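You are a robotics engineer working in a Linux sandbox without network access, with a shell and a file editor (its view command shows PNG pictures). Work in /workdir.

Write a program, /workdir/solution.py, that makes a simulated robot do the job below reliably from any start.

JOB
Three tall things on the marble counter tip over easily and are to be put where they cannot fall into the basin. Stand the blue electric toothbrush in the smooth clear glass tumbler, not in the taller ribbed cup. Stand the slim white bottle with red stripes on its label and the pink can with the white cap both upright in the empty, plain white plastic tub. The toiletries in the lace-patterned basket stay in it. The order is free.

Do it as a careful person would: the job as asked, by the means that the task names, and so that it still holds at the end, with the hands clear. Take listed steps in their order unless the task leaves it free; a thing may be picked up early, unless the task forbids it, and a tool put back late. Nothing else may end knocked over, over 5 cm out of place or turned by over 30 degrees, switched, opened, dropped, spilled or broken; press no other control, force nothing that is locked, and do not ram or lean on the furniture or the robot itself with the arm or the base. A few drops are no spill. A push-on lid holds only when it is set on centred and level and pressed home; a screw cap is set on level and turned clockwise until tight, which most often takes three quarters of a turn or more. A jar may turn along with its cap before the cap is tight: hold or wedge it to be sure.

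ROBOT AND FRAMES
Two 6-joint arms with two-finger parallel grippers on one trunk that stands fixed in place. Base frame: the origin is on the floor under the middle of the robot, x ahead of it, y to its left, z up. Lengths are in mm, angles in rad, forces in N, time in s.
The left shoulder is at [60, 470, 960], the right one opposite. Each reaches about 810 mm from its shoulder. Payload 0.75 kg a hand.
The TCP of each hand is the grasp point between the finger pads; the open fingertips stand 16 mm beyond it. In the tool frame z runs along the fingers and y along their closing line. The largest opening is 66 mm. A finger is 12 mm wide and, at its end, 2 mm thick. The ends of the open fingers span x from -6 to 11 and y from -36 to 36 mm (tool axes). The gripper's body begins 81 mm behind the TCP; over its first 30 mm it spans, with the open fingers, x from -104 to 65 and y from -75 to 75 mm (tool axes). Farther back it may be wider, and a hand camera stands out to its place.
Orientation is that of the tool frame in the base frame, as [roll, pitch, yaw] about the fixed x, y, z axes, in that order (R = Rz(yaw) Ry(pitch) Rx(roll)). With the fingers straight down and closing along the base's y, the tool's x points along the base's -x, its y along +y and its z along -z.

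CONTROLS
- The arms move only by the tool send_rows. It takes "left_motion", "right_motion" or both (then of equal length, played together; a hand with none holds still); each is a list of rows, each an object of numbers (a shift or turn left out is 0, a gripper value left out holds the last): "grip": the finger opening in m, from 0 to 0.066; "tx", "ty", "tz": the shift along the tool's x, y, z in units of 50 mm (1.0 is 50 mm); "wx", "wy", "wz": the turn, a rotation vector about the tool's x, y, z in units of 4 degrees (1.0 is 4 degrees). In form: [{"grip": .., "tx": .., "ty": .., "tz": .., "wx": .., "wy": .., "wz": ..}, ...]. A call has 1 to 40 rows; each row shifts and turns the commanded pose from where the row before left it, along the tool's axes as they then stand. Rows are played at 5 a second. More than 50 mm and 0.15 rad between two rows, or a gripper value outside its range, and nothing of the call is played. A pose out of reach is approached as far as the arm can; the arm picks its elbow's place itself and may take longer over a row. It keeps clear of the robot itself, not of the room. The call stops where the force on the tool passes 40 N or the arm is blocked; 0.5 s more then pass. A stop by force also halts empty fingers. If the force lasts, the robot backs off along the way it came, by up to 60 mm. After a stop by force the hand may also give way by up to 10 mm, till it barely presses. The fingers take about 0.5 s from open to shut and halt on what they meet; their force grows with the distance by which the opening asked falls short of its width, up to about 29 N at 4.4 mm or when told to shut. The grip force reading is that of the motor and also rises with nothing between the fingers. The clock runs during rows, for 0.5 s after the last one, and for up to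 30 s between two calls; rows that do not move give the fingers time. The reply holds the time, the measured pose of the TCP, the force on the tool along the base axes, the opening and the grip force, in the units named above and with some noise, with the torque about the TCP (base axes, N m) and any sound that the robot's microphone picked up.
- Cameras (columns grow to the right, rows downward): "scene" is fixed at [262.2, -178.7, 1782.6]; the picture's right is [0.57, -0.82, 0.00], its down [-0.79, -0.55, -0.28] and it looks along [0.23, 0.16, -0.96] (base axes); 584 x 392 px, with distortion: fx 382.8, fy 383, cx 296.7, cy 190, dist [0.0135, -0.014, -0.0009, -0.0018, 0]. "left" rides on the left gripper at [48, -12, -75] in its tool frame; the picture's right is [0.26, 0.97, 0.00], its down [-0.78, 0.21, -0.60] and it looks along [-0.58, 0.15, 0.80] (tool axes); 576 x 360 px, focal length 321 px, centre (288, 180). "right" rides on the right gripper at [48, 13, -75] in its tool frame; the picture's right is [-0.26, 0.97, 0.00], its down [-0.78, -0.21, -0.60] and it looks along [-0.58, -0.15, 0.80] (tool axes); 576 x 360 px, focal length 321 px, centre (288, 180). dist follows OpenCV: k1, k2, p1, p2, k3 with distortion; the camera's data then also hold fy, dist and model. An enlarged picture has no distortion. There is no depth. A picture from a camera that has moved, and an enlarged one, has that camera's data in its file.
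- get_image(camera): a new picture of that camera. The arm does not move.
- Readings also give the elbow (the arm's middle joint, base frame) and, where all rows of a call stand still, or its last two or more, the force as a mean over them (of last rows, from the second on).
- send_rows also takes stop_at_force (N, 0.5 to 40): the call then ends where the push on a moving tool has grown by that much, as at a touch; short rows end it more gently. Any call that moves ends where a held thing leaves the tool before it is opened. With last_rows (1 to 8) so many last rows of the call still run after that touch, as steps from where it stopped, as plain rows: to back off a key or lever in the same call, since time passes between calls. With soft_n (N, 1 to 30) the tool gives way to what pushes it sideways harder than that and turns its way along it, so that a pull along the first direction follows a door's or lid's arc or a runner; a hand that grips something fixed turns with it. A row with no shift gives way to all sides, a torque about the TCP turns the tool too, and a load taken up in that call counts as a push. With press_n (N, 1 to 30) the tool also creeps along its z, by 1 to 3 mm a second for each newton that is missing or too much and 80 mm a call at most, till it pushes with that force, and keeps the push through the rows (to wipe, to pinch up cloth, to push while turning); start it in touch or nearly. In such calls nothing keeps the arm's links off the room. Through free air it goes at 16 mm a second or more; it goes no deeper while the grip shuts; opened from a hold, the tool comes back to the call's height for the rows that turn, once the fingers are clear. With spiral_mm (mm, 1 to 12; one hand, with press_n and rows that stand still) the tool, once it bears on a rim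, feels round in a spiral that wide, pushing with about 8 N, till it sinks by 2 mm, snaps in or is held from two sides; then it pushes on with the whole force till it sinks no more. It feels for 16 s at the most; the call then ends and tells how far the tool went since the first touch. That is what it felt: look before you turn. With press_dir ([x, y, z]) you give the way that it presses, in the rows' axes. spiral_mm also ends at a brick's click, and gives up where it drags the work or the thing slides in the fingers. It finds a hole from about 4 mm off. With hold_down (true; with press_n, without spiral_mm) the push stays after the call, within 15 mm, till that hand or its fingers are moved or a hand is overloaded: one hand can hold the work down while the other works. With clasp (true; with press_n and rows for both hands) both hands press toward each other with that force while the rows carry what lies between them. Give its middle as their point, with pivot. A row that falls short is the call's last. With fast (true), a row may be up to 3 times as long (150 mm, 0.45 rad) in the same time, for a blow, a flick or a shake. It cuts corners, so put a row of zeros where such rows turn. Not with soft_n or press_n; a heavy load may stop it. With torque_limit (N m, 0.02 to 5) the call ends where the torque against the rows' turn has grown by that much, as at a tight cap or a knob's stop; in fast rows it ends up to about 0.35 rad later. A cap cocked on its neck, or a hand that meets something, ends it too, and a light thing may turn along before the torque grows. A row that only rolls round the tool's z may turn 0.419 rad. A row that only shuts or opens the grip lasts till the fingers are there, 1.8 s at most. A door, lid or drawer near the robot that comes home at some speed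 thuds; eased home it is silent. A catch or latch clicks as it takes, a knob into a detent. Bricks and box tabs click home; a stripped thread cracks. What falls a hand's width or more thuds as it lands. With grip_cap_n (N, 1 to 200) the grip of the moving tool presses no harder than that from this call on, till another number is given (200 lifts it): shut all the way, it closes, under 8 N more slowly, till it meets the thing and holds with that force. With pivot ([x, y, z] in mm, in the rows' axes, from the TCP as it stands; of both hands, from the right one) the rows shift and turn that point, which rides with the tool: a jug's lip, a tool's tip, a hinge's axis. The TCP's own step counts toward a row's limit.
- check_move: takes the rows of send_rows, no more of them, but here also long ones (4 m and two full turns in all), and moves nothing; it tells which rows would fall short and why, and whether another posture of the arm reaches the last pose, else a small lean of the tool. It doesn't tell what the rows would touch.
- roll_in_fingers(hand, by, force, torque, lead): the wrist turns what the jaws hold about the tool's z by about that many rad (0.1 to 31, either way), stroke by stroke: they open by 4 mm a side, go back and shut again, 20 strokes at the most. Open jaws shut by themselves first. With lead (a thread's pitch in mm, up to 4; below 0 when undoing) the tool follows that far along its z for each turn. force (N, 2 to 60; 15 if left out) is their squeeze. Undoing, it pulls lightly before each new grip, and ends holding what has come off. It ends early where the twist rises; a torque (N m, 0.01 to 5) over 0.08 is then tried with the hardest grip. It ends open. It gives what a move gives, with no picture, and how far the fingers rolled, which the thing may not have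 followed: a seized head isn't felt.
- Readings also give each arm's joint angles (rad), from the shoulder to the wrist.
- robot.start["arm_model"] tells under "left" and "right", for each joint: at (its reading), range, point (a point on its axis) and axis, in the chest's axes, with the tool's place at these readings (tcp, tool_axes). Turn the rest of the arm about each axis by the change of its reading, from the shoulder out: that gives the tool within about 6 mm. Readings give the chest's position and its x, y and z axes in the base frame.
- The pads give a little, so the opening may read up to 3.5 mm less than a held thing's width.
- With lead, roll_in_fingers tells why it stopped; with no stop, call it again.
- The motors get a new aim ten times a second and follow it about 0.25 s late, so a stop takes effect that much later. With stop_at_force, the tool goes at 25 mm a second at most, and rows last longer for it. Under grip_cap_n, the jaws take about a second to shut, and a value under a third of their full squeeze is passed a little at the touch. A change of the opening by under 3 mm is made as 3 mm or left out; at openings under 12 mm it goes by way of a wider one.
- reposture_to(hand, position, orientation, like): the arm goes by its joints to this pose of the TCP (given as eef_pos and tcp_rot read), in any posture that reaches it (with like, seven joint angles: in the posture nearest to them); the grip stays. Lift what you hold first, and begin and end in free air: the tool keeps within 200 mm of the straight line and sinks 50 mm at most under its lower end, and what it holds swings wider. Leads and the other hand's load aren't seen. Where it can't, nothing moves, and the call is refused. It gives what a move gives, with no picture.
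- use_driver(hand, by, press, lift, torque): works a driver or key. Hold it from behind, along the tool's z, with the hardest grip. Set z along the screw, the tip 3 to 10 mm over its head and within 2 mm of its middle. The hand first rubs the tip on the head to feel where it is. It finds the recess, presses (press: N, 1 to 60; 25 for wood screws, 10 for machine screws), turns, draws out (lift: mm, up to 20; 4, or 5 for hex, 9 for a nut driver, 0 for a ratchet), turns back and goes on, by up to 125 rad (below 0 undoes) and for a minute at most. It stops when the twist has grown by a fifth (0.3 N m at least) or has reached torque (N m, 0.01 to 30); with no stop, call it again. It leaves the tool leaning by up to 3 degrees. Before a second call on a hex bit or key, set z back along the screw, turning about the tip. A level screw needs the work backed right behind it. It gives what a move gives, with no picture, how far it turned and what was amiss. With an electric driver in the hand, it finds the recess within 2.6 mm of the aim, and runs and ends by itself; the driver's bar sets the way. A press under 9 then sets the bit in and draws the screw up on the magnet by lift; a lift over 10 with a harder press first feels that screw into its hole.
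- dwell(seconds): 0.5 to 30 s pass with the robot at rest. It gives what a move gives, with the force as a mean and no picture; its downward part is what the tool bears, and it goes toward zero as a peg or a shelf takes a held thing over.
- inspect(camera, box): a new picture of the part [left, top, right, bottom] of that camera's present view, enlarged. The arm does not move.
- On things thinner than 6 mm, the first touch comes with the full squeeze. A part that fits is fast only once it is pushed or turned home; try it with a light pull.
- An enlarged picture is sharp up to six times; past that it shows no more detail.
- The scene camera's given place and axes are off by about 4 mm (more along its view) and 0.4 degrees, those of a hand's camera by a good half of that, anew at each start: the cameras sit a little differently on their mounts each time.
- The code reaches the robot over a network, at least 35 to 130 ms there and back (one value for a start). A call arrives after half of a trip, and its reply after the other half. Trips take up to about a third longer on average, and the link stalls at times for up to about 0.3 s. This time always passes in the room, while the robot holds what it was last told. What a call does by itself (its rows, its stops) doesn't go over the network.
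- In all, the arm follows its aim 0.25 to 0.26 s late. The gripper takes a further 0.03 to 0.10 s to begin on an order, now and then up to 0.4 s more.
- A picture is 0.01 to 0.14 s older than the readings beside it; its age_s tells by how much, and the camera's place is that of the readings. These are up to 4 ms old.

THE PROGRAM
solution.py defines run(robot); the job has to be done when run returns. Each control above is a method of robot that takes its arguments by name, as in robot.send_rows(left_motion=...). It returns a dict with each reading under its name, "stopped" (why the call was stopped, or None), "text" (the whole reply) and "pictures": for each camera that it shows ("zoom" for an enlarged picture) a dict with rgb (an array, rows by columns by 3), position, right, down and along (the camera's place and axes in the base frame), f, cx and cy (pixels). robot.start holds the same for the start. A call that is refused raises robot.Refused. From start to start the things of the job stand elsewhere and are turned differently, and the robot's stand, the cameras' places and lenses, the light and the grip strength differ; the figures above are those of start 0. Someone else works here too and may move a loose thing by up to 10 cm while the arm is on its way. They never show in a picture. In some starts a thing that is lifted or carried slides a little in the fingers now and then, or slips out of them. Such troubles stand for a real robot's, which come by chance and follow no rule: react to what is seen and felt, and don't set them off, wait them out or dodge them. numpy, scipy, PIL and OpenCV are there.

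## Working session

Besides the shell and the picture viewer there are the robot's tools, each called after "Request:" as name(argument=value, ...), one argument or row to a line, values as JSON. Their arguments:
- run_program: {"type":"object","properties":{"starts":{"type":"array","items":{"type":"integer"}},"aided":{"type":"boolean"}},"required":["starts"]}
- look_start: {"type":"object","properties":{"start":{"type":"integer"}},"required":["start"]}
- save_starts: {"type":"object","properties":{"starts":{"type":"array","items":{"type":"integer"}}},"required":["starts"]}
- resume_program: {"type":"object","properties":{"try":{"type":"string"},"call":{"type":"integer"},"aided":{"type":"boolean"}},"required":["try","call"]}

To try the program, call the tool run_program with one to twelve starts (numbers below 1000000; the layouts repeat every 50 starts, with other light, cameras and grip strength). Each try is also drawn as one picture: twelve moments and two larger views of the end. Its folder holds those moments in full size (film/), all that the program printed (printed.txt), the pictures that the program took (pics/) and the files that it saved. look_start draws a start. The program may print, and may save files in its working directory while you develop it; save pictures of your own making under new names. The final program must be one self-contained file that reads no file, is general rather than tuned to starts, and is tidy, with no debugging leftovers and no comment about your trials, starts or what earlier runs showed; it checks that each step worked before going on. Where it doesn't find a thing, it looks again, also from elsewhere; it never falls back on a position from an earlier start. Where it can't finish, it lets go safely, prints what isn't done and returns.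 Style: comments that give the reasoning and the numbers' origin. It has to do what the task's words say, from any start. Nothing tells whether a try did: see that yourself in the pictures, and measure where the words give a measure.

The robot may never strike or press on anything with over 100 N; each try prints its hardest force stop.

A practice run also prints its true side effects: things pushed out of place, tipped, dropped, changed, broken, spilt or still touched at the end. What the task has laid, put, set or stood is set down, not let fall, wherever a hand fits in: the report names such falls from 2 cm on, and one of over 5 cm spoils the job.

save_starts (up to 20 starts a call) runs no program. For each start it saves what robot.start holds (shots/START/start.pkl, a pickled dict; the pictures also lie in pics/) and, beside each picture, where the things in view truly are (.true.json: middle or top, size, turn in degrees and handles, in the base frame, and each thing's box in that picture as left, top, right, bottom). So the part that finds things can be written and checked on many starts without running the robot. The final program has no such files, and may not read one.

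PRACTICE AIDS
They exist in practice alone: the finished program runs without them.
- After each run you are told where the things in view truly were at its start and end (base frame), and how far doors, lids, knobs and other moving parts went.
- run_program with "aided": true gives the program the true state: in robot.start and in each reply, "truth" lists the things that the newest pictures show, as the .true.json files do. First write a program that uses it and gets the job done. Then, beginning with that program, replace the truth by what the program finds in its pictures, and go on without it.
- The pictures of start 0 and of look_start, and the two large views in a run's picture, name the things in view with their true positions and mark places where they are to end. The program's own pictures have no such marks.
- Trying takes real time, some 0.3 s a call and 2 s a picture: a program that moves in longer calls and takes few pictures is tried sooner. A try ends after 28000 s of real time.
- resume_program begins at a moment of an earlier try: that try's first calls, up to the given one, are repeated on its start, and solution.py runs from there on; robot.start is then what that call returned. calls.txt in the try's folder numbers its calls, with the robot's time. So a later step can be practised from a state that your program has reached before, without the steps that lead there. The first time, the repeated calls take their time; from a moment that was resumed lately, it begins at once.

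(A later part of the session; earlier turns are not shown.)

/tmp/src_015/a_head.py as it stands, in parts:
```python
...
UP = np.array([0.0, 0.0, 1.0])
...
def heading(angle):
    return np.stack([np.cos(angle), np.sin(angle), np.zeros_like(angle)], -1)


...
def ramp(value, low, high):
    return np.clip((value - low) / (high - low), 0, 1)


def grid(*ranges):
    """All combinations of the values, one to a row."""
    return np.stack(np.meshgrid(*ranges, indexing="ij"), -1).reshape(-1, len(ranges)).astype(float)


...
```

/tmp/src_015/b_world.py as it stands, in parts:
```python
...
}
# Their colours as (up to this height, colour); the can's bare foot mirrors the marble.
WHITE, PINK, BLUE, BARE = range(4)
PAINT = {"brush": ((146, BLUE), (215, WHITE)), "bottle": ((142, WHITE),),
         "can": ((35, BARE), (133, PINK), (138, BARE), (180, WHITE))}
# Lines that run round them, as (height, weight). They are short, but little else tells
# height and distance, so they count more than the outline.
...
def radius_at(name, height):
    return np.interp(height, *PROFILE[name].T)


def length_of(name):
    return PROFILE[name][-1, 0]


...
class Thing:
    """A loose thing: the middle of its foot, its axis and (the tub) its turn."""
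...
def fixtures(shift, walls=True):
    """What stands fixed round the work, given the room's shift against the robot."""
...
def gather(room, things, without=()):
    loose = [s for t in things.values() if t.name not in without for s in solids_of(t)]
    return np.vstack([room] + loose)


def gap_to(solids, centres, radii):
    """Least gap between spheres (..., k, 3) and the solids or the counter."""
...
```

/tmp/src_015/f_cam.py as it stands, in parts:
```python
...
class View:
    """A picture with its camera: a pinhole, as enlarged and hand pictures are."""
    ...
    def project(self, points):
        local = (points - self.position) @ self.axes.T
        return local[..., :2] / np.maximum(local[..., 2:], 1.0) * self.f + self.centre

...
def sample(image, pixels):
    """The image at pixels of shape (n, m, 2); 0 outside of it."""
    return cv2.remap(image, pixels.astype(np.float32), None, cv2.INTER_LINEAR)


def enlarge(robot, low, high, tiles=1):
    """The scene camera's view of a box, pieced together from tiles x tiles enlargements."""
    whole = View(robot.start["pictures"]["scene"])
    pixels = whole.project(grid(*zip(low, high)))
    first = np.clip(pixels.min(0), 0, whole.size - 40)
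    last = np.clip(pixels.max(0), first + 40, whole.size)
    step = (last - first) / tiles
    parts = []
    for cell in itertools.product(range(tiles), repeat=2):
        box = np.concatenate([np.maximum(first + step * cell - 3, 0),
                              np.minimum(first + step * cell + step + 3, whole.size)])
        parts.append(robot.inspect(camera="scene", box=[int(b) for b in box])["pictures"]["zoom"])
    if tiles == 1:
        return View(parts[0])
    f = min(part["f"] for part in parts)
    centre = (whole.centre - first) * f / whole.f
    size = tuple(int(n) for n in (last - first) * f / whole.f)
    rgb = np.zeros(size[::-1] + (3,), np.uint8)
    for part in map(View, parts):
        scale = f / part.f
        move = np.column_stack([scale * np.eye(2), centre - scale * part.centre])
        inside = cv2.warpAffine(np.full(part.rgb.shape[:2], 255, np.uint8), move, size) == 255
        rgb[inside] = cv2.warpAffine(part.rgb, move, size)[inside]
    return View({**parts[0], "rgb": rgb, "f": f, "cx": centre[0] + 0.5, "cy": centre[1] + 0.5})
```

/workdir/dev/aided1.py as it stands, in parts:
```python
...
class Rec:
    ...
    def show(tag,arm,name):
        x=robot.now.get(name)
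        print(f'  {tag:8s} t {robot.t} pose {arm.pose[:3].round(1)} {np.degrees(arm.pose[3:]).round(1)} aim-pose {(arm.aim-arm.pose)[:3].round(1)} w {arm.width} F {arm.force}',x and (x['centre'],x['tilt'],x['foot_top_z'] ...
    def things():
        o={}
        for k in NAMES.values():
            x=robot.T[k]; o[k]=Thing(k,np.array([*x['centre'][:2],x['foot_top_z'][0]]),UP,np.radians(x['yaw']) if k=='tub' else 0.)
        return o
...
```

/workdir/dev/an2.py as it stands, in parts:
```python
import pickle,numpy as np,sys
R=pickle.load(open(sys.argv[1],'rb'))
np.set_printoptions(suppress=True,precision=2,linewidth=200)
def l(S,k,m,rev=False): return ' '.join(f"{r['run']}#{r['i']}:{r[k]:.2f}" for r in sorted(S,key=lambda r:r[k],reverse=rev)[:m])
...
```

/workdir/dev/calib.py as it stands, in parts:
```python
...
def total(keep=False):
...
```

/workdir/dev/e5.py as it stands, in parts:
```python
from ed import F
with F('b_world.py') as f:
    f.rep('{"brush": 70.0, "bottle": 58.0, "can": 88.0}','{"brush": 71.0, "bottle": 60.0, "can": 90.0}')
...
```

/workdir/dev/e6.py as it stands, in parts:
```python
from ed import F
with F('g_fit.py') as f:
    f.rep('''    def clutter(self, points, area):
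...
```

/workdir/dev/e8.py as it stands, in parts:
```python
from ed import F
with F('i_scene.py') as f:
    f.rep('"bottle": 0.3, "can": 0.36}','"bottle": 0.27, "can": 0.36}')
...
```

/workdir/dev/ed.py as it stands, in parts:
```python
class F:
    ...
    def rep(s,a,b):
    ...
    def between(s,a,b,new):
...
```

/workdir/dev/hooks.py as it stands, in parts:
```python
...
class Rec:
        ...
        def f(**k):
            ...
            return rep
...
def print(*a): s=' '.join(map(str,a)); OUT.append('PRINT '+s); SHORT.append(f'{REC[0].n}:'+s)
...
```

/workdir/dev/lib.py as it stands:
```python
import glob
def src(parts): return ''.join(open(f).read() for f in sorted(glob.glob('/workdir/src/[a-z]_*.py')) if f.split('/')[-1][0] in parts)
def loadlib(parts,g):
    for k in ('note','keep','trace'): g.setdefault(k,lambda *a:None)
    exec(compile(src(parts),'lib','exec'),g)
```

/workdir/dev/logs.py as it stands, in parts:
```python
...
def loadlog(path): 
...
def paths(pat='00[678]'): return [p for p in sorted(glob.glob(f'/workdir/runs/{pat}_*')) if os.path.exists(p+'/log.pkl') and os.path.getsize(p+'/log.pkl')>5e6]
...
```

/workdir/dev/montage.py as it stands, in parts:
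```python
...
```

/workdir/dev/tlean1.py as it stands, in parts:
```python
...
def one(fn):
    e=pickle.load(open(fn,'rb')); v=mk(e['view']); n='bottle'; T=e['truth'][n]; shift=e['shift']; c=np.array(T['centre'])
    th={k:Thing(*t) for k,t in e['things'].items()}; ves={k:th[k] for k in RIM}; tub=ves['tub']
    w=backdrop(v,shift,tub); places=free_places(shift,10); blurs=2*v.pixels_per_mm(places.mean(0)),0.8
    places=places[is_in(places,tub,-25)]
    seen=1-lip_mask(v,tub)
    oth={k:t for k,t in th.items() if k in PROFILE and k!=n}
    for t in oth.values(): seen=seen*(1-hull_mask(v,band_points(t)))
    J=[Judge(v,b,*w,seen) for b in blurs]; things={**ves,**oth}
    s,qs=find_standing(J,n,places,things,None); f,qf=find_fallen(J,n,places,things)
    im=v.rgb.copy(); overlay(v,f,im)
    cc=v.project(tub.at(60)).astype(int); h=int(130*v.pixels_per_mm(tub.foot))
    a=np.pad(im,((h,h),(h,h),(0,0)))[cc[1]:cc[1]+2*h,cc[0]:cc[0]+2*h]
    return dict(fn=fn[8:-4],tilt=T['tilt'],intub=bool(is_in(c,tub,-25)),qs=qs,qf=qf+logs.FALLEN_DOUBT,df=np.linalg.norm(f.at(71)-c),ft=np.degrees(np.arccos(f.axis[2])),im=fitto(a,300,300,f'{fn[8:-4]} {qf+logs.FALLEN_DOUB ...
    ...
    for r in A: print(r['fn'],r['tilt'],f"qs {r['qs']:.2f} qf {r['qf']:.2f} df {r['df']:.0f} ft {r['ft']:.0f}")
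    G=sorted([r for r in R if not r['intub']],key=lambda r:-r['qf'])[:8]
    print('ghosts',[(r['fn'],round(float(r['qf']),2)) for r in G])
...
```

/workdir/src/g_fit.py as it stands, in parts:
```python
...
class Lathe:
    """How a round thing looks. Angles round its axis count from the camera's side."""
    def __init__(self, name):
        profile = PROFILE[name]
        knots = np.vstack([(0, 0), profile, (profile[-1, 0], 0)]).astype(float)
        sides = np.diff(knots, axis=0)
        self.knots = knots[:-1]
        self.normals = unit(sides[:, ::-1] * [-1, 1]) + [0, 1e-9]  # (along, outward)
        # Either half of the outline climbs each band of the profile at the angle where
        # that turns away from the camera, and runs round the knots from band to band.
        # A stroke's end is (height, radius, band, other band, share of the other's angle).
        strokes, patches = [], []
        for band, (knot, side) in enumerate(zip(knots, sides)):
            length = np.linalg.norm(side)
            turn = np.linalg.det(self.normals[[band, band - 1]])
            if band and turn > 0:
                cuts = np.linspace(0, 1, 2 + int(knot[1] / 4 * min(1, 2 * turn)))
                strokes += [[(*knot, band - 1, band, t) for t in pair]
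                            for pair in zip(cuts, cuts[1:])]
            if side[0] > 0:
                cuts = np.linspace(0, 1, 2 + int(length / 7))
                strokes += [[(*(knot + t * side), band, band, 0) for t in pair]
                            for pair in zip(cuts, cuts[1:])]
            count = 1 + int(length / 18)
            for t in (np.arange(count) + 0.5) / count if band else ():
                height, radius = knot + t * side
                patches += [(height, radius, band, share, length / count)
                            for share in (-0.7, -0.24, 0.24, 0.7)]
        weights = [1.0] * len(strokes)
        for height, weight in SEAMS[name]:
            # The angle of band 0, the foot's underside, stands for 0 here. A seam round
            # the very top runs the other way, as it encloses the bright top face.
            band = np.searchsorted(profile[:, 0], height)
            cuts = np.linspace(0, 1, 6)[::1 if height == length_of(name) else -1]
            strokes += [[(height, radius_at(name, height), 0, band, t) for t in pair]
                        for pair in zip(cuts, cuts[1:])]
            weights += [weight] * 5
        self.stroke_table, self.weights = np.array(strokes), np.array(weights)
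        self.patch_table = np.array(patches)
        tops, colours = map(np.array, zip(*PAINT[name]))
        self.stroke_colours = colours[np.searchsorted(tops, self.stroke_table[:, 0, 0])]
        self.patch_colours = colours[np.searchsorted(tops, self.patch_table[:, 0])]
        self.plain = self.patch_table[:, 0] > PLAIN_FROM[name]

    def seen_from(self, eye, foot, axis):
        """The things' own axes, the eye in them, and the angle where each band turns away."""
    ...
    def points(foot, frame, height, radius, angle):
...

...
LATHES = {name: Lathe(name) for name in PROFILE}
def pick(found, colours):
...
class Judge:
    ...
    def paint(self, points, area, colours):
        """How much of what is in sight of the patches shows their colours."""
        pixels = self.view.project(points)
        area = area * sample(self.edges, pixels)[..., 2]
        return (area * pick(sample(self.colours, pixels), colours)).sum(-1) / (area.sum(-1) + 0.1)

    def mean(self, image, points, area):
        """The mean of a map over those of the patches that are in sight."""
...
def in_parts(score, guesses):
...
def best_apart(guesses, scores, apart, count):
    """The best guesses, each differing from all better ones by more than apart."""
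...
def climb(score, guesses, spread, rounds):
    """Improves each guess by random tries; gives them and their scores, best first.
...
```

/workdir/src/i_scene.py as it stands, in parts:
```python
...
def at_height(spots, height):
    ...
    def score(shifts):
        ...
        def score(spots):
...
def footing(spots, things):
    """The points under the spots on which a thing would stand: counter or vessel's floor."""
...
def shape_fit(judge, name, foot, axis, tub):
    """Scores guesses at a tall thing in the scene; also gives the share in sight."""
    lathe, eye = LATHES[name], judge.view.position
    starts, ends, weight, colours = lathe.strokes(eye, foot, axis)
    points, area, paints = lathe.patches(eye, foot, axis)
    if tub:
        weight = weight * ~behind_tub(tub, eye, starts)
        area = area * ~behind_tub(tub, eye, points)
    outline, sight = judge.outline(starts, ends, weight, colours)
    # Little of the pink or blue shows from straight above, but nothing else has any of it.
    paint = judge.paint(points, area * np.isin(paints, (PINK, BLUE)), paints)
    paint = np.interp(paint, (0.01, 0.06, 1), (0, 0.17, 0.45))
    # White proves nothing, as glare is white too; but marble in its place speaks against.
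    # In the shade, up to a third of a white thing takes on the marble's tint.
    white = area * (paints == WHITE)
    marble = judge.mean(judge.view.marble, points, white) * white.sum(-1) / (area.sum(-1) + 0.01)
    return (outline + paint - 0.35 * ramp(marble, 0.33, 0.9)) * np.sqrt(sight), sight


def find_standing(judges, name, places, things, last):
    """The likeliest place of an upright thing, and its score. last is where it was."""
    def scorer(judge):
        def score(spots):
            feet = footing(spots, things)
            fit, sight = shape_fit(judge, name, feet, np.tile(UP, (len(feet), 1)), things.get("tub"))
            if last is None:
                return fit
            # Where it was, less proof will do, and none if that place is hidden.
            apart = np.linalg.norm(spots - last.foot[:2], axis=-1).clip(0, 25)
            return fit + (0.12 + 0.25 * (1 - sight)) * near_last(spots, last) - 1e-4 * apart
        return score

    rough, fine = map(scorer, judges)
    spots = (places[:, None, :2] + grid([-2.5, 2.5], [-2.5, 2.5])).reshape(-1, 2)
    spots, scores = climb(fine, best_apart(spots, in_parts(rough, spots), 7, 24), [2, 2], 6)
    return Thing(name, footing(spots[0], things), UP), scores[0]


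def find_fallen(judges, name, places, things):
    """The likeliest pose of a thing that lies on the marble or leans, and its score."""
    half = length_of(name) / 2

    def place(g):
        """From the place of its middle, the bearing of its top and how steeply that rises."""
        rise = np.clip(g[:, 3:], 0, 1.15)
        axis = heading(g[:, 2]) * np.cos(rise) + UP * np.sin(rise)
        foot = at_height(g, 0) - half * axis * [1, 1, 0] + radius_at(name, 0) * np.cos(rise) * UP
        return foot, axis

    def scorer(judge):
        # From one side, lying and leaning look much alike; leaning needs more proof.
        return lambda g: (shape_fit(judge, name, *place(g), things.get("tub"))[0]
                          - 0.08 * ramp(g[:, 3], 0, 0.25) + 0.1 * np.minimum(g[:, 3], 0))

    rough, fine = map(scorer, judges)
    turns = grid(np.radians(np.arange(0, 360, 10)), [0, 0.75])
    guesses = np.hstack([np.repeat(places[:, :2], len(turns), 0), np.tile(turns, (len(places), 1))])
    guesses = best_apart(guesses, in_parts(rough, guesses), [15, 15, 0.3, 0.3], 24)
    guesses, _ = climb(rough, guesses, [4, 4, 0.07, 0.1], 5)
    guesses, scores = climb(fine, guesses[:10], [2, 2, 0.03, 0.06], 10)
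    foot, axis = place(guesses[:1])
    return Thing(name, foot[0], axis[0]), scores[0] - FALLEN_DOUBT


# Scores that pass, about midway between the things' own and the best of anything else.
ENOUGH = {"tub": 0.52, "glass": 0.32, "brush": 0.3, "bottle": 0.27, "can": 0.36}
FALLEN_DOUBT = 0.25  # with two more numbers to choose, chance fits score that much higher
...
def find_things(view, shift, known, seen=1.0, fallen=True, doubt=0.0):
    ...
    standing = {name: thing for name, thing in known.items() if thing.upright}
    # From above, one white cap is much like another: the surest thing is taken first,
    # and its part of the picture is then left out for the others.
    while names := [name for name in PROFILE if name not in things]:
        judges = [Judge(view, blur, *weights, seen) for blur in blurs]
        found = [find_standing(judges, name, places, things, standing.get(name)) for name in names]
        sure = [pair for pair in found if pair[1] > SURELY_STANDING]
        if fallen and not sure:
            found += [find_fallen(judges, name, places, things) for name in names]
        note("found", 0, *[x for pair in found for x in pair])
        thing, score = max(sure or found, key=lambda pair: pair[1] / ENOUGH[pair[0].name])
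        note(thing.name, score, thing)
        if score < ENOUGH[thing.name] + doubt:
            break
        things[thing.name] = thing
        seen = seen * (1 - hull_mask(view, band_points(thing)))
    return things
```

View /tmp/show.png

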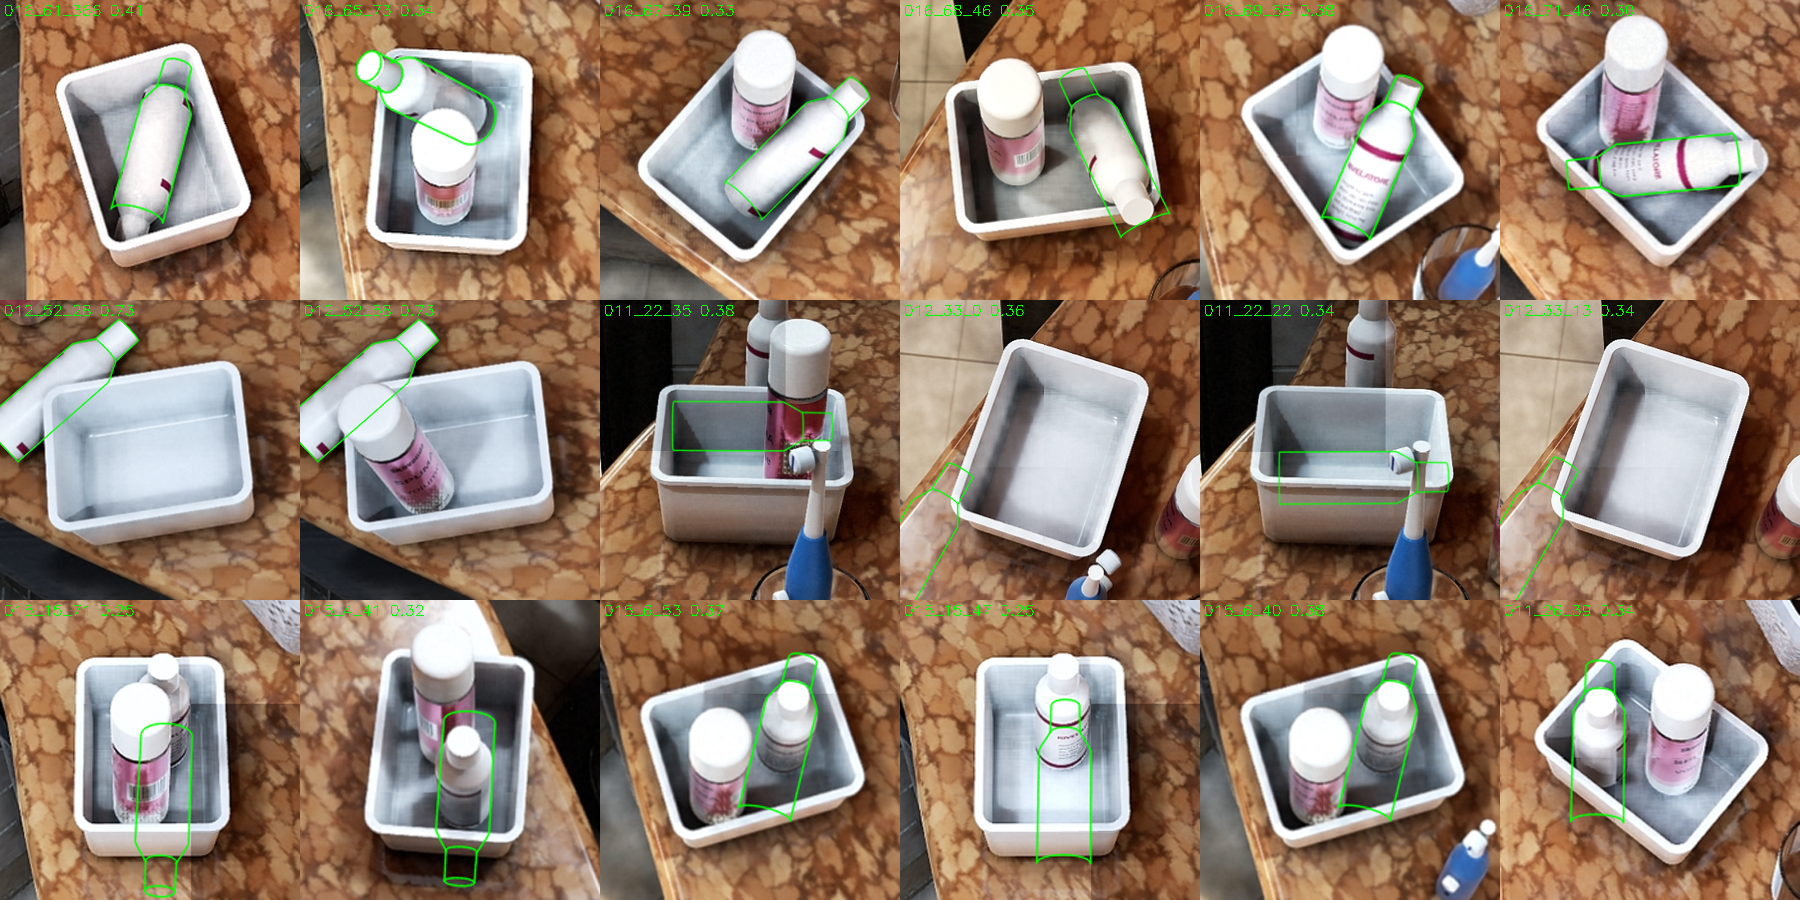

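```bash
cd /workdir/dev; cp -r ../src /tmp/src_016; cat > e9.py <<'E'
from ed import F
with F('f_cam.py') as f:
    f.between('    rgb = np.zeros(size[::-1] + (3,), np.uint8)','    return View({**parts[0]','''    total = np.zeros(size[::-1] + (4,), np.float32)
    for part in map(View, parts):
        scale = f / part.f
        move = np.column_stack([scale * np.eye(2), centre - scale * part.centre])
        # Each has its own exposure. They fade into one another, lest the seam pass for an edge.
        x, y = (np.minimum(np.arange(n), np.arange(n)[::-1]).clip(0.1, 30) for n in part.size)
        weighted = np.dstack([part.rgb, np.ones(part.size[::-1])]) * np.outer(y, x)[..., None]
        total += cv2.warpAffine(weighted.astype(np.float32), move, size)
    rgb = (total[..., :3] / np.maximum(total[..., 3:], 1e-6)).round().astype(np.uint8)
''')
    f.rep('''np.maximum(first + step * cell - 3, 0),
                              np.minimum(first + step * cell + step + 3, whole.size)])''','''np.maximum(first + step * cell - 4, 0),
                              np.minimum(first + step * cell + step + 4, whole.size)])''')
with F('i_scene.py') as f:
    f.between('def find_fallen(','# Scores that pass','''def find_fallen(judges, name, places, things, room):
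    """The likeliest pose of a thing that lies or leans, and its score."""
    half, solids = length_of(name) / 2, gather(room, things)
    heights = np.arange(20, 2 * half - 5, 13)

    def place(g):
        """From the place of its middle, the bearing of its top and how steeply that rises."""
        rise = np.clip(g[:, 3:], 0, 1.33)  # any steeper, even the can would right itself
        axis = heading(g[:, 2]) * np.cos(rise) + UP * np.sin(rise)
        foot = footing(at_height(g, 0) - half * axis, things)
        return foot + radius_at(name, 0) * np.cos(rise) * UP, axis

    def misfit(g):
        """By how much it reaches into something, or its upper part rests on nothing."""
        foot, axis = place(g)
        centres = foot[:, None] + heights[:, None] * axis[:, None]
        gaps = gap_to(solids, centres[..., None, :], radius_at(name, heights)[:, None])
        return np.maximum(-gaps.min(-1), gaps[:, heights > 55].min(-1))

    def scorer(judge):
        return lambda g: (shape_fit(judge, name, *place(g), things.get("tub"))[0]
                          - 0.3 * ramp(misfit(g), 5, 25) + 0.1 * np.minimum(g[:, 3], 0))

    rough, fine = map(scorer, judges)
    turns = grid(np.radians(np.arange(0, 360, 10)), [0, 0.5, 0.75, 1, 1.2])
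    guesses = np.hstack([np.repeat(places[:, :2], len(turns), 0), np.tile(turns, (len(places), 1))])
    guesses = guesses[in_parts(misfit, guesses) < 10]
    guesses = best_apart(guesses, in_parts(rough, guesses), [15, 15, 0.3, 0.3], 24)
    guesses, _ = climb(rough, guesses, [4, 4, 0.07, 0.1], 5)
    guesses, scores = climb(fine, guesses[:10], [2, 2, 0.03, 0.06], 10)
    foot, axis = place(guesses[:1])
    return Thing(name, foot[0], axis[0]), scores[0] - FALLEN_DOUBT


''')
    f.rep('find_fallen(judges, name, places, things) for','find_fallen(judges, name, places, things, fixtures(shift)) for')
E
python e9.py; sed -i 's/f,qf=find_fallen(J,n,places,things)/f,qf=find_fallen(J,n,places,things,fixtures(shift))/' tlean1.py tfall2.py; sed -i "s/G=sorted(\[r for r in R if not r\['intub'\]\]/G=sorted([r for r in R if not r['intub'] and r['tilt']<15]/" tlean1.py; time python tlean1.py
```

```text
016_61_14 90 qs 0.14 qf 0.38 df 20 ft 82
016_61_143 90 qs 0.13 qf 0.39 df 20 ft 86
016_61_215 90 qs 0.15 qf 0.39 df 20 ft 86
016_61_253 90 qs 0.14 qf 0.39 df 25 ft 72
016_61_273 90 qs 0.15 qf 0.38 df 20 ft 82
016_61_366 90 qs 0.14 qf 0.40 df 20 ft 82
016_65_43 34 qs 0.14 qf 0.33 df 6 ft 27
016_65_60 31 qs 0.18 qf 0.45 df 4 ft 30
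016_65_73 31 qs 0.15 qf 0.44 df 4 ft 31
016_67_39 55 qs 0.15 qf 0.38 df 13 ft 53
016_68_12 50 qs 0.12 qf 0.32 df 5 ft 49
016_68_31 50 qs 0.12 qf 0.31 df 4 ft 49
016_68_46 50 qs 0.12 qf 0.32 df 4 ft 49
016_69_39 57 qs 0.21 qf 0.30 df 15 ft 38
016_69_58 56 qs 0.25 qf 0.31 df 14 ft 38
016_71_12 61 qs 0.18 qf 0.26 df 39 ft 19
016_71_30 61 qs 0.18 qf 0.27 df 11 ft 72
016_71_46 61 qs 0.18 qf 0.27 df 7 ft 62
ghosts [('011_22_22', 0.35), ('013_53_28', 0.28), ('016_72_0', 0.27), ('016_61_0', 0.26), ('015_3_28', 0.26), ('011_22_0', 0.26), ('015_18_0', 0.25), ('016_63_30', 0.25)]
standing [('014_14_31', 0.3, 0.39, 22), ('015_15_47', 0.22, 0.31, 55), ('014_14_19', 0.3, 0.38, 22), ('014_14_45', 0.33, 0.4, 22), ('014_14_12', 0.29, 0.37, 22), ('014_14_64', 0.33, 0.4, 22), ('016_63_41', 0.3, 0.35, 21), ('011_24_55', 0.27, 0.3, 21)]
real	3m31.472s
user	6m52.364s
sys	0m4.555s
```

View /tmp/show.png

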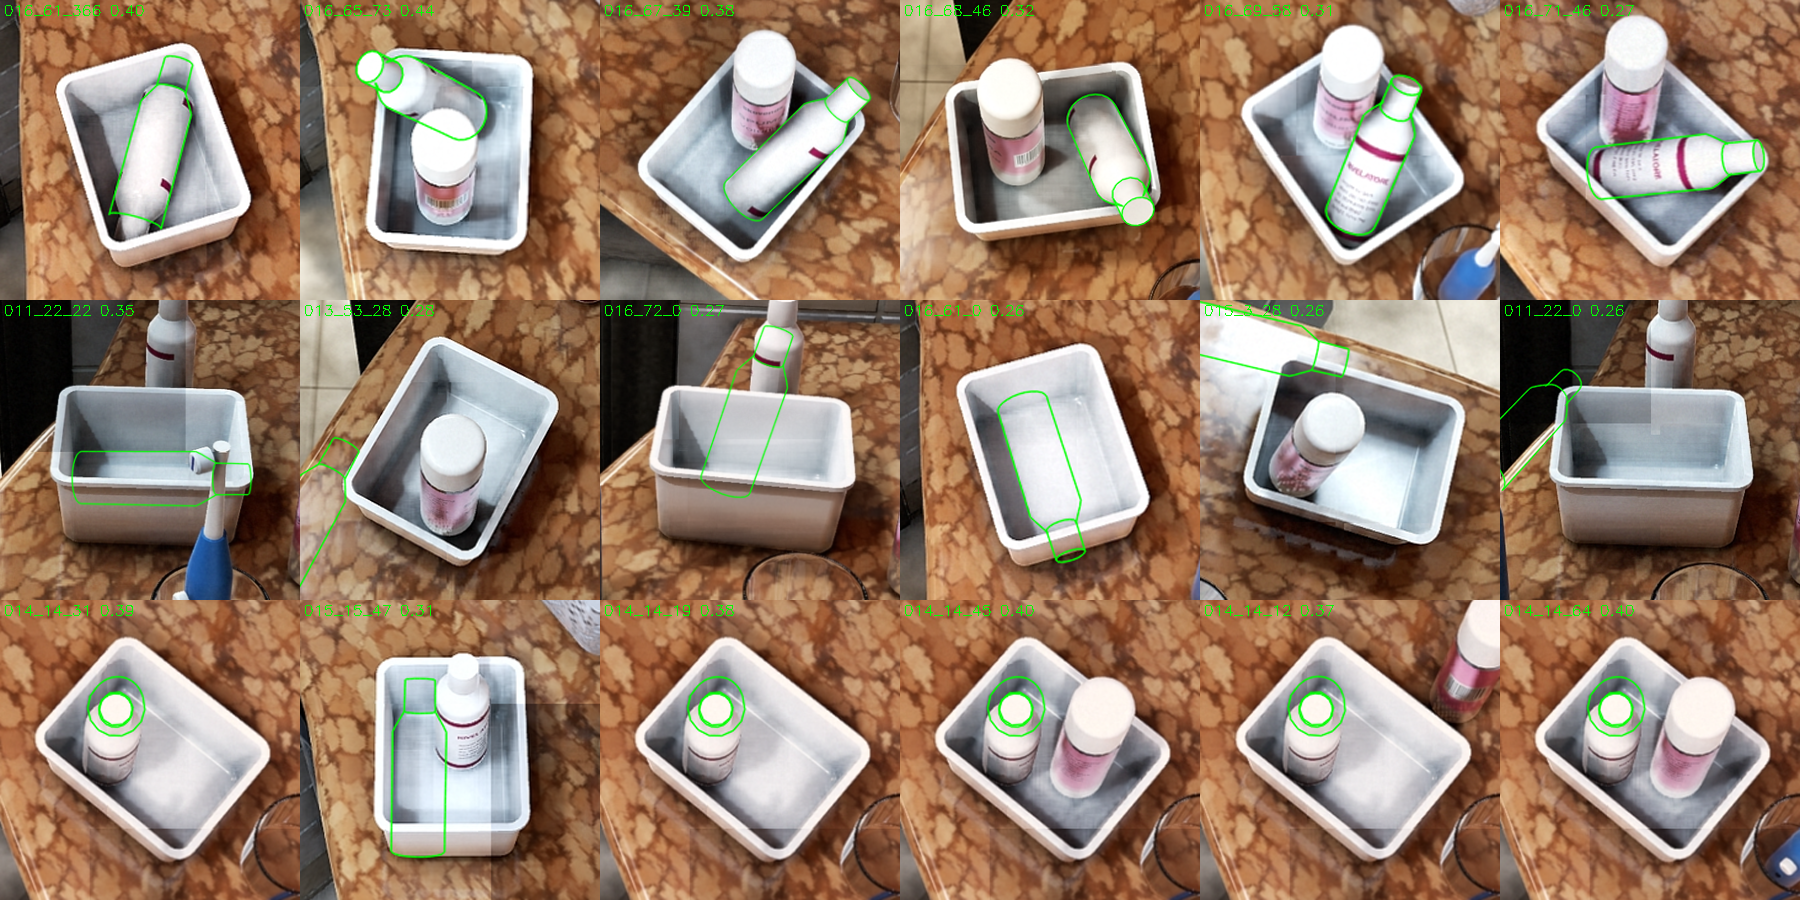

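```bash
cd /workdir/dev; cat > tstripe.py <<'E'
from logs import *
np.set_printoptions(suppress=True,precision=2,linewidth=220)
H=np.arange(0,104,1.0); A=np.radians(np.arange(-70,71,10)); P={'scene':[],'hand':[]}; ims=[]
def prof(v,t,kind):
    fr,*_=LATHES['bottle'].seen_from(v.position,t.foot[None],t.axis[None])
    h,a=np.meshgrid(H,A,indexing='ij'); pts=Lathe.points(t.foot[None],fr,h.ravel(),22.,a.ravel()[None])
    px=v.project(pts); P[kind].append(sample(v.colours,px)[0,:,1].reshape(h.shape))
    if len(P[kind])%2==0 and len(P[kind])<=48: ims.append((kind,cv2.resize(sample(v.rgb,px)[0].reshape(*h.shape,3)[::-1,:,::-1],(66,208))))
for p in paths('01[1235]'):
    L=loadlog(p); e=L[0]
    if 'bottle' in e['things'] and e['things']['bottle'][2][2]>.99: prof(e['view'],Thing(*e['things']['bottle']),'scene')
    S=[e for e in L if e['tag']=='sight' and e['name']=='bottle']
    if len(S)>2: prof(S[1]['view'],Thing(*S[1]['seen']),'hand')
for k,x in P.items():
    x=np.array(x); print(k,len(x)); print(np.c_[H,x.mean((0,2))].T[:,::2])
    for lo,hi in((6,18),(70,90)): print(' share',lo,np.sort(x[:,lo:hi].max(1).mean(1)))
cv2.imwrite('/tmp/show.png',np.vstack([np.hstack([i for k,i in ims if k==kk][:20]) for kk in P]))
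E
python tstripe.py
```

```text
scene 42
[[  0.     2.     4.     6.     8.    10.    12.    14.    16.    18.    20.    22.    24.    26.    28.    30.    32.    34.    36.    38.    40.    42.    44.    46.    48.    50.    52.    54.    56.    58.    60.
   62.    64.    66.    68.    70.    72.    74.    76.    78.    80.    82.    84.    86.    88.    90.    92.    94.    96.    98.   100.   102.  ]
 [  0.04   0.07   0.17   0.3    0.3    0.2    0.06   0.     0.     0.     0.     0.     0.     0.     0.     0.     0.     0.     0.     0.     0.     0.     0.     0.     0.     0.     0.     0.     0.     0.     0.
    0.01   0.01   0.     0.     0.     0.     0.     0.     0.02   0.17   0.4    0.42   0.28   0.06   0.     0.     0.     0.     0.     0.     0.  ]]
 share 6 [0.   0.   0.   0.   0.   0.   0.   0.03 0.04 0.04 0.06 0.06 0.11 0.11 0.11 0.15 0.15 0.19 0.25 0.3  0.32 0.32 0.34 0.35 0.36 0.4  0.43 0.43 0.53 0.6  0.6  0.62 0.62 0.62 0.73 0.75 0.76 0.83 0.83 0.83 0.87 0.89]
 share 70 [0.   0.01 0.02 0.05 0.05 0.05 0.1  0.1  0.11 0.11 0.17 0.19 0.19 0.25 0.33 0.36 0.39 0.39 0.4  0.44 0.49 0.51 0.51 0.51 0.54 0.54 0.57 0.58 0.59 0.63 0.63 0.69 0.69 0.8  0.83 0.84 0.84 0.86 0.86 1.   1.   1.  ]
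hand 44
[[  0.     2.     4.     6.     8.    10.    12.    14.    16.    18.    20.    22.    24.    26.    28.    30.    32.    34.    36.    38.    40.    42.    44.    46.    48.    50.    52.    54.    56.    58.    60.
   62.    64.    66.    68.    70.    72.    74.    76.    78.    80.    82.    84.    86.    88.    90.    92.    94.    96.    98.   100.   102.  ]
 [  0.     0.     0.     0.     0.     0.     0.     0.     0.     0.     0.     0.     0.     0.     0.     0.     0.     0.     0.     0.     0.     0.     0.     0.     0.     0.     0.     0.     0.     0.     0.
    0.     0.     0.     0.     0.     0.     0.     0.     0.     0.03   0.3    0.4    0.47   0.09   0.     0.     0.     0.     0.     0.     0.  ]]
 share 6 [0. 0. 0. 0. 0. 0. 0. 0. 0. 0. 0. 0. 0. 0. 0. 0. 0. 0. 0. 0. 0. 0. 0. 0. 0. 0. 0. 0. 0. 0. 0. 0. 0. 0. 0. 0. 0. 0. 0. 0. 0. 0. 0. 0.]
 share 70 [0.   0.   0.   0.06 0.08 0.2  0.21 0.27 0.28 0.29 0.33 0.33 0.4  0.4  0.4  0.4  0.4  0.41 0.41 0.45 0.47 0.47 0.49 0.51 0.53 0.53 0.53 0.58 0.59 0.6  0.6  0.62 0.68 0.72 0.88 0.97 0.99 1.   1.   1.   1.   1.   1.
 1.  ]
```

View /tmp/show.png

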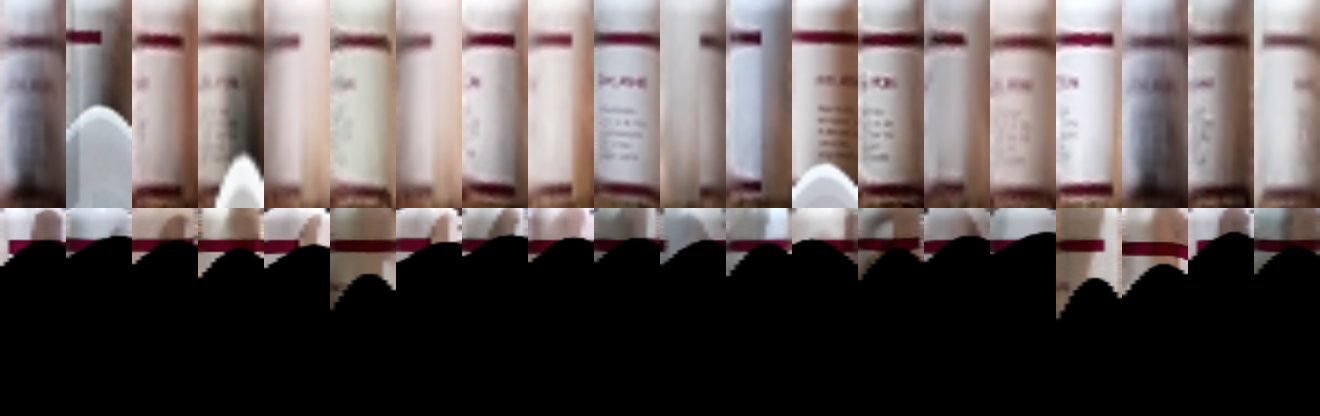

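```bash
cd /workdir/dev; cat > e10.py <<'E'
from ed import F
with F('b_world.py') as f:
    f.rep('''# Their colours as (up to this height, colour); the can's bare foot mirrors the marble.
''','''# Their colours as (up to this height, colour). The bottle's red stripes count as pink;
# the can's bare foot mirrors the marble.
''')
    f.rep('''PAINT = {"brush": ((146, BLUE), (215, WHITE)), "bottle": ((142, WHITE),),
''','''PAINT = {"brush": ((146, BLUE), (215, WHITE)),
         "bottle": ((4.5, WHITE), (10.5, PINK), (81, WHITE), (87, PINK), (142, WHITE)),
''')
with F('g_fit.py') as f:
    f.rep('''        strokes, patches = [], []
''','''        strokes, patches = [], []
        tops, colours = map(np.array, zip(*PAINT[name]))
''')
    f.between('''            count = 1 + int(length / 18)''','''        weights = [1.0]''','''            # Patches are 18 mm long at most, and end where the paint changes.
            changes = (tops[(tops > knot[0]) & (tops < knot[0] + side[0])] - knot[0]) / side[0]
            for low, high in itertools.pairwise([0, *changes, 1]) if band else ():
                cuts = np.linspace(low, high, 2 + int(length * (high - low) / 18))
                patches += [(*(knot + (a + b) / 2 * side), band, share, length * (b - a))
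                            for a, b in itertools.pairwise(cuts)
                            for share in (-0.7, -0.24, 0.24, 0.7)]
''')
    f.rep('''        tops, colours = map(np.array, zip(*PAINT[name]))
        self.stroke_colours''','''        self.stroke_colours''')
    f.s=f.s.replace('zip(cuts, cuts[1:])','itertools.pairwise(cuts)')
    f.rep('''        return (area * pick(sample(self.colours, pixels), colours)).sum(-1) / (area.sum(-1) + 0.1)
''','''        return (area * pick(sample(self.colours, pixels), colours)).sum(-1) / (area.sum(-1) + 0.1)
''')
with F('i_scene.py') as f:
    f.between('    # Little of the pink or blue shows','def find_standing','''    hue = BLUE if name == "brush" else PINK
    white, painted = area * (paints == WHITE), area * (paints == hue)
    # Little of the hue shows from straight above, but nothing else has any of it.
    # Where it spreads over what should be white, it is the can's and no stripe.
    there, beside = (judge.mean(judge.colours[..., hue], points, part) for part in (painted, white))
    paint = np.interp(there - 2 * beside, (0.01, 0.06, 1), (0, 0.17, 0.45))
    # White proves nothing, as glare is white too; but marble in its place speaks against.
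    # In the shade, up to a third of a white thing takes on the marble's tint.
    marble = judge.mean(judge.view.marble, points, white) * white.sum(-1) / (area.sum(-1) + 0.01)
    return (outline + paint - 0.35 * ramp(marble, 0.33, 0.9)) * np.sqrt(sight), sight


''')
E
python e10.py; time python tlean1.py
```

```text
016_61_14 90 qs 0.30 qf 0.51 df 9 ft 89
016_61_143 90 qs 0.29 qf 0.52 df 10 ft 89
016_61_215 90 qs 0.29 qf 0.52 df 10 ft 89
016_61_253 90 qs 0.29 qf 0.51 df 9 ft 89
016_61_273 90 qs 0.29 qf 0.51 df 9 ft 89
016_61_366 90 qs 0.29 qf 0.53 df 10 ft 89
016_65_43 34 qs 0.29 qf 0.45 df 6 ft 26
016_65_60 31 qs 0.21 qf 0.44 df 3 ft 31
016_65_73 31 qs 0.21 qf 0.44 df 5 ft 36
016_67_39 55 qs 0.32 qf 0.59 df 13 ft 53
016_68_12 50 qs 0.26 qf 0.44 df 5 ft 51
016_68_31 50 qs 0.25 qf 0.40 df 9 ft 54
016_68_46 50 qs 0.25 qf 0.40 df 9 ft 54
016_69_39 57 qs 0.33 qf 0.61 df 4 ft 61
016_69_58 56 qs 0.39 qf 0.62 df 3 ft 60
016_71_12 61 qs 0.30 qf 0.60 df 9 ft 60
016_71_30 61 qs 0.29 qf 0.59 df 9 ft 69
016_71_46 61 qs 0.29 qf 0.59 df 8 ft 60
ghosts [('011_22_22', 0.37), ('016_63_15', 0.35), ('016_63_0', 0.34), ('011_30_22', 0.33), ('015_4_13', 0.32), ('016_70_0', 0.32), ('015_3_13', 0.32), ('014_2_0', 0.31)]
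standing [('014_14_31', 0.3, 0.39, 22), ('014_14_19', 0.3, 0.38, 22), ('014_14_12', 0.29, 0.37, 22), ('014_14_45', 0.32, 0.4, 22), ('014_14_64', 0.33, 0.4, 22), ('015_21_27', 0.37, 0.42, 22), ('015_9_44', 0.25, 0.29, 37), ('012_34_13', 0.28, 0.32, 14)]
real	3m11.844s
user	6m13.126s
sys	0m3.788s
```

View /tmp/show.png

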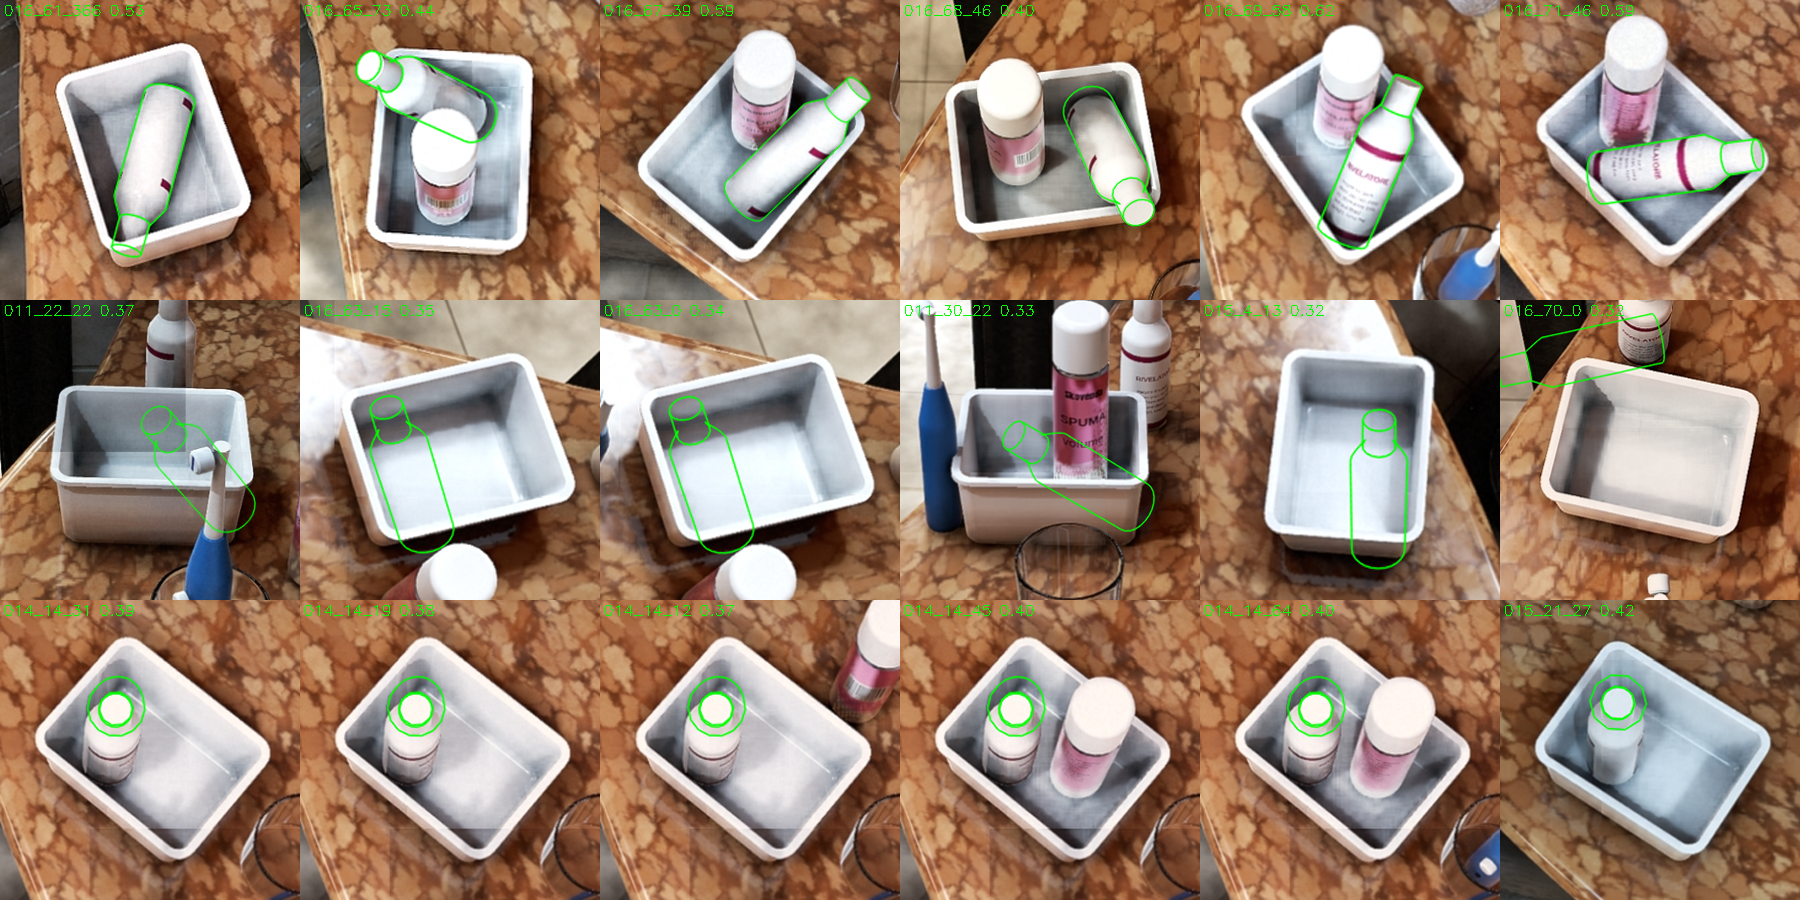

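```bash
cd /workdir/dev; rm /tmp/fall2.log; (time python tfall2.py /tmp/fall2.pkl 0.35) > /tmp/fall2.log 2>&1 &
sleep 5; for i in $(seq 56); do [ -s /tmp/fall2.log ] && break; sleep 10; done
```

```text
(no output)
```

```bash
cd /workdir/dev; for i in $(seq 56); do [ -s /tmp/fall2.log ] && break; sleep 10; done; cat /tmp/fall2.log; python an2.py /tmp/fall2.pkl;  python /tmp/v2.py /tmp/fall2.pkl >/dev/null
```

```text
160

real	7m27.643s
user	14m35.220s
sys	0m4.122s
== bottle 107 wrong place 
 real on counter 013_59#0:0.34 015_13#0:0.45 012_54#0:0.47 015_21#14:0.51 011_21#0:0.53 012_33#0:0.53 015_4#0:0.55 015_11#0:0.57
 real in vessel 012_34#13:0.28 014_14#12:0.29 011_19#32:0.31 013_29#15:0.33 013_58#47:0.33 012_29#48:0.34 011_20#13:0.34 011_21#13:0.34
 standing ghosts 015_20#0:0.44 015_9#14:0.35 015_11#42:0.31 015_9#0:0.31 014_17#0:0.29 015_4#0:0.29 015_3#45:0.28 015_4#26:0.28
 fallen ghosts 011_30#0:0.31 012_30#0:0.31 013_30#0:0.31 013_30#15:0.27 011_22#0:0.27 012_30#43:0.26 011_22#48:0.26 015_9#0:0.25
 fallen fits on a standing one 012_32#0:0.41 012_56#0:0.39 012_34#0:0.39 013_56#0:0.39 011_25#0:0.39 012_32#7:0.37 014_0#0:0.37 011_26#0:0.35
 real fallen 015_15#20:0.53 012_52#28:0.66 014_7#47:0.84 014_7#33:0.97 | as standing 015_15#20:0.28 012_52#28:0.29 014_7#47:0.30 014_7#33:0.32
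== can 21 wrong place 
 real on counter 011_28#0:0.68 015_18#0:0.70 015_15#0:0.72 015_9#0:0.73 011_30#0:0.75 011_22#0:0.78 011_24#0:0.78 011_21#0:0.80
 real in vessel 
 standing ghosts 015_4#0:0.57 011_20#0:0.47 015_20#0:0.47 011_25#0:0.42 015_15#0:0.41 015_3#0:0.40 011_19#0:0.40 011_24#0:0.38
 fallen ghosts 
 fallen fits on a standing one 
 real fallen 014_0#20:0.71 014_14#19:0.81 | as standing 014_0#20:0.40 014_14#19:0.47
== brush 21 wrong place 
 real on counter 015_11#0:0.33 015_8#0:0.48 015_3#0:0.49 011_28#0:0.53 011_31#0:0.58 015_13#0:0.61 015_20#0:0.64 011_20#0:0.64
 real in vessel 
 standing ghosts 011_28#0:0.28 011_21#0:0.22 015_9#0:0.21 011_25#0:0.19 011_29#0:0.19 015_13#0:0.18 011_19#0:0.18 015_11#0:0.18
 fallen ghosts 011_29#39:0.29
 fallen fits on a standing one 
 real fallen 014_1#37:0.81 | as standing 014_1#37:0.44
```

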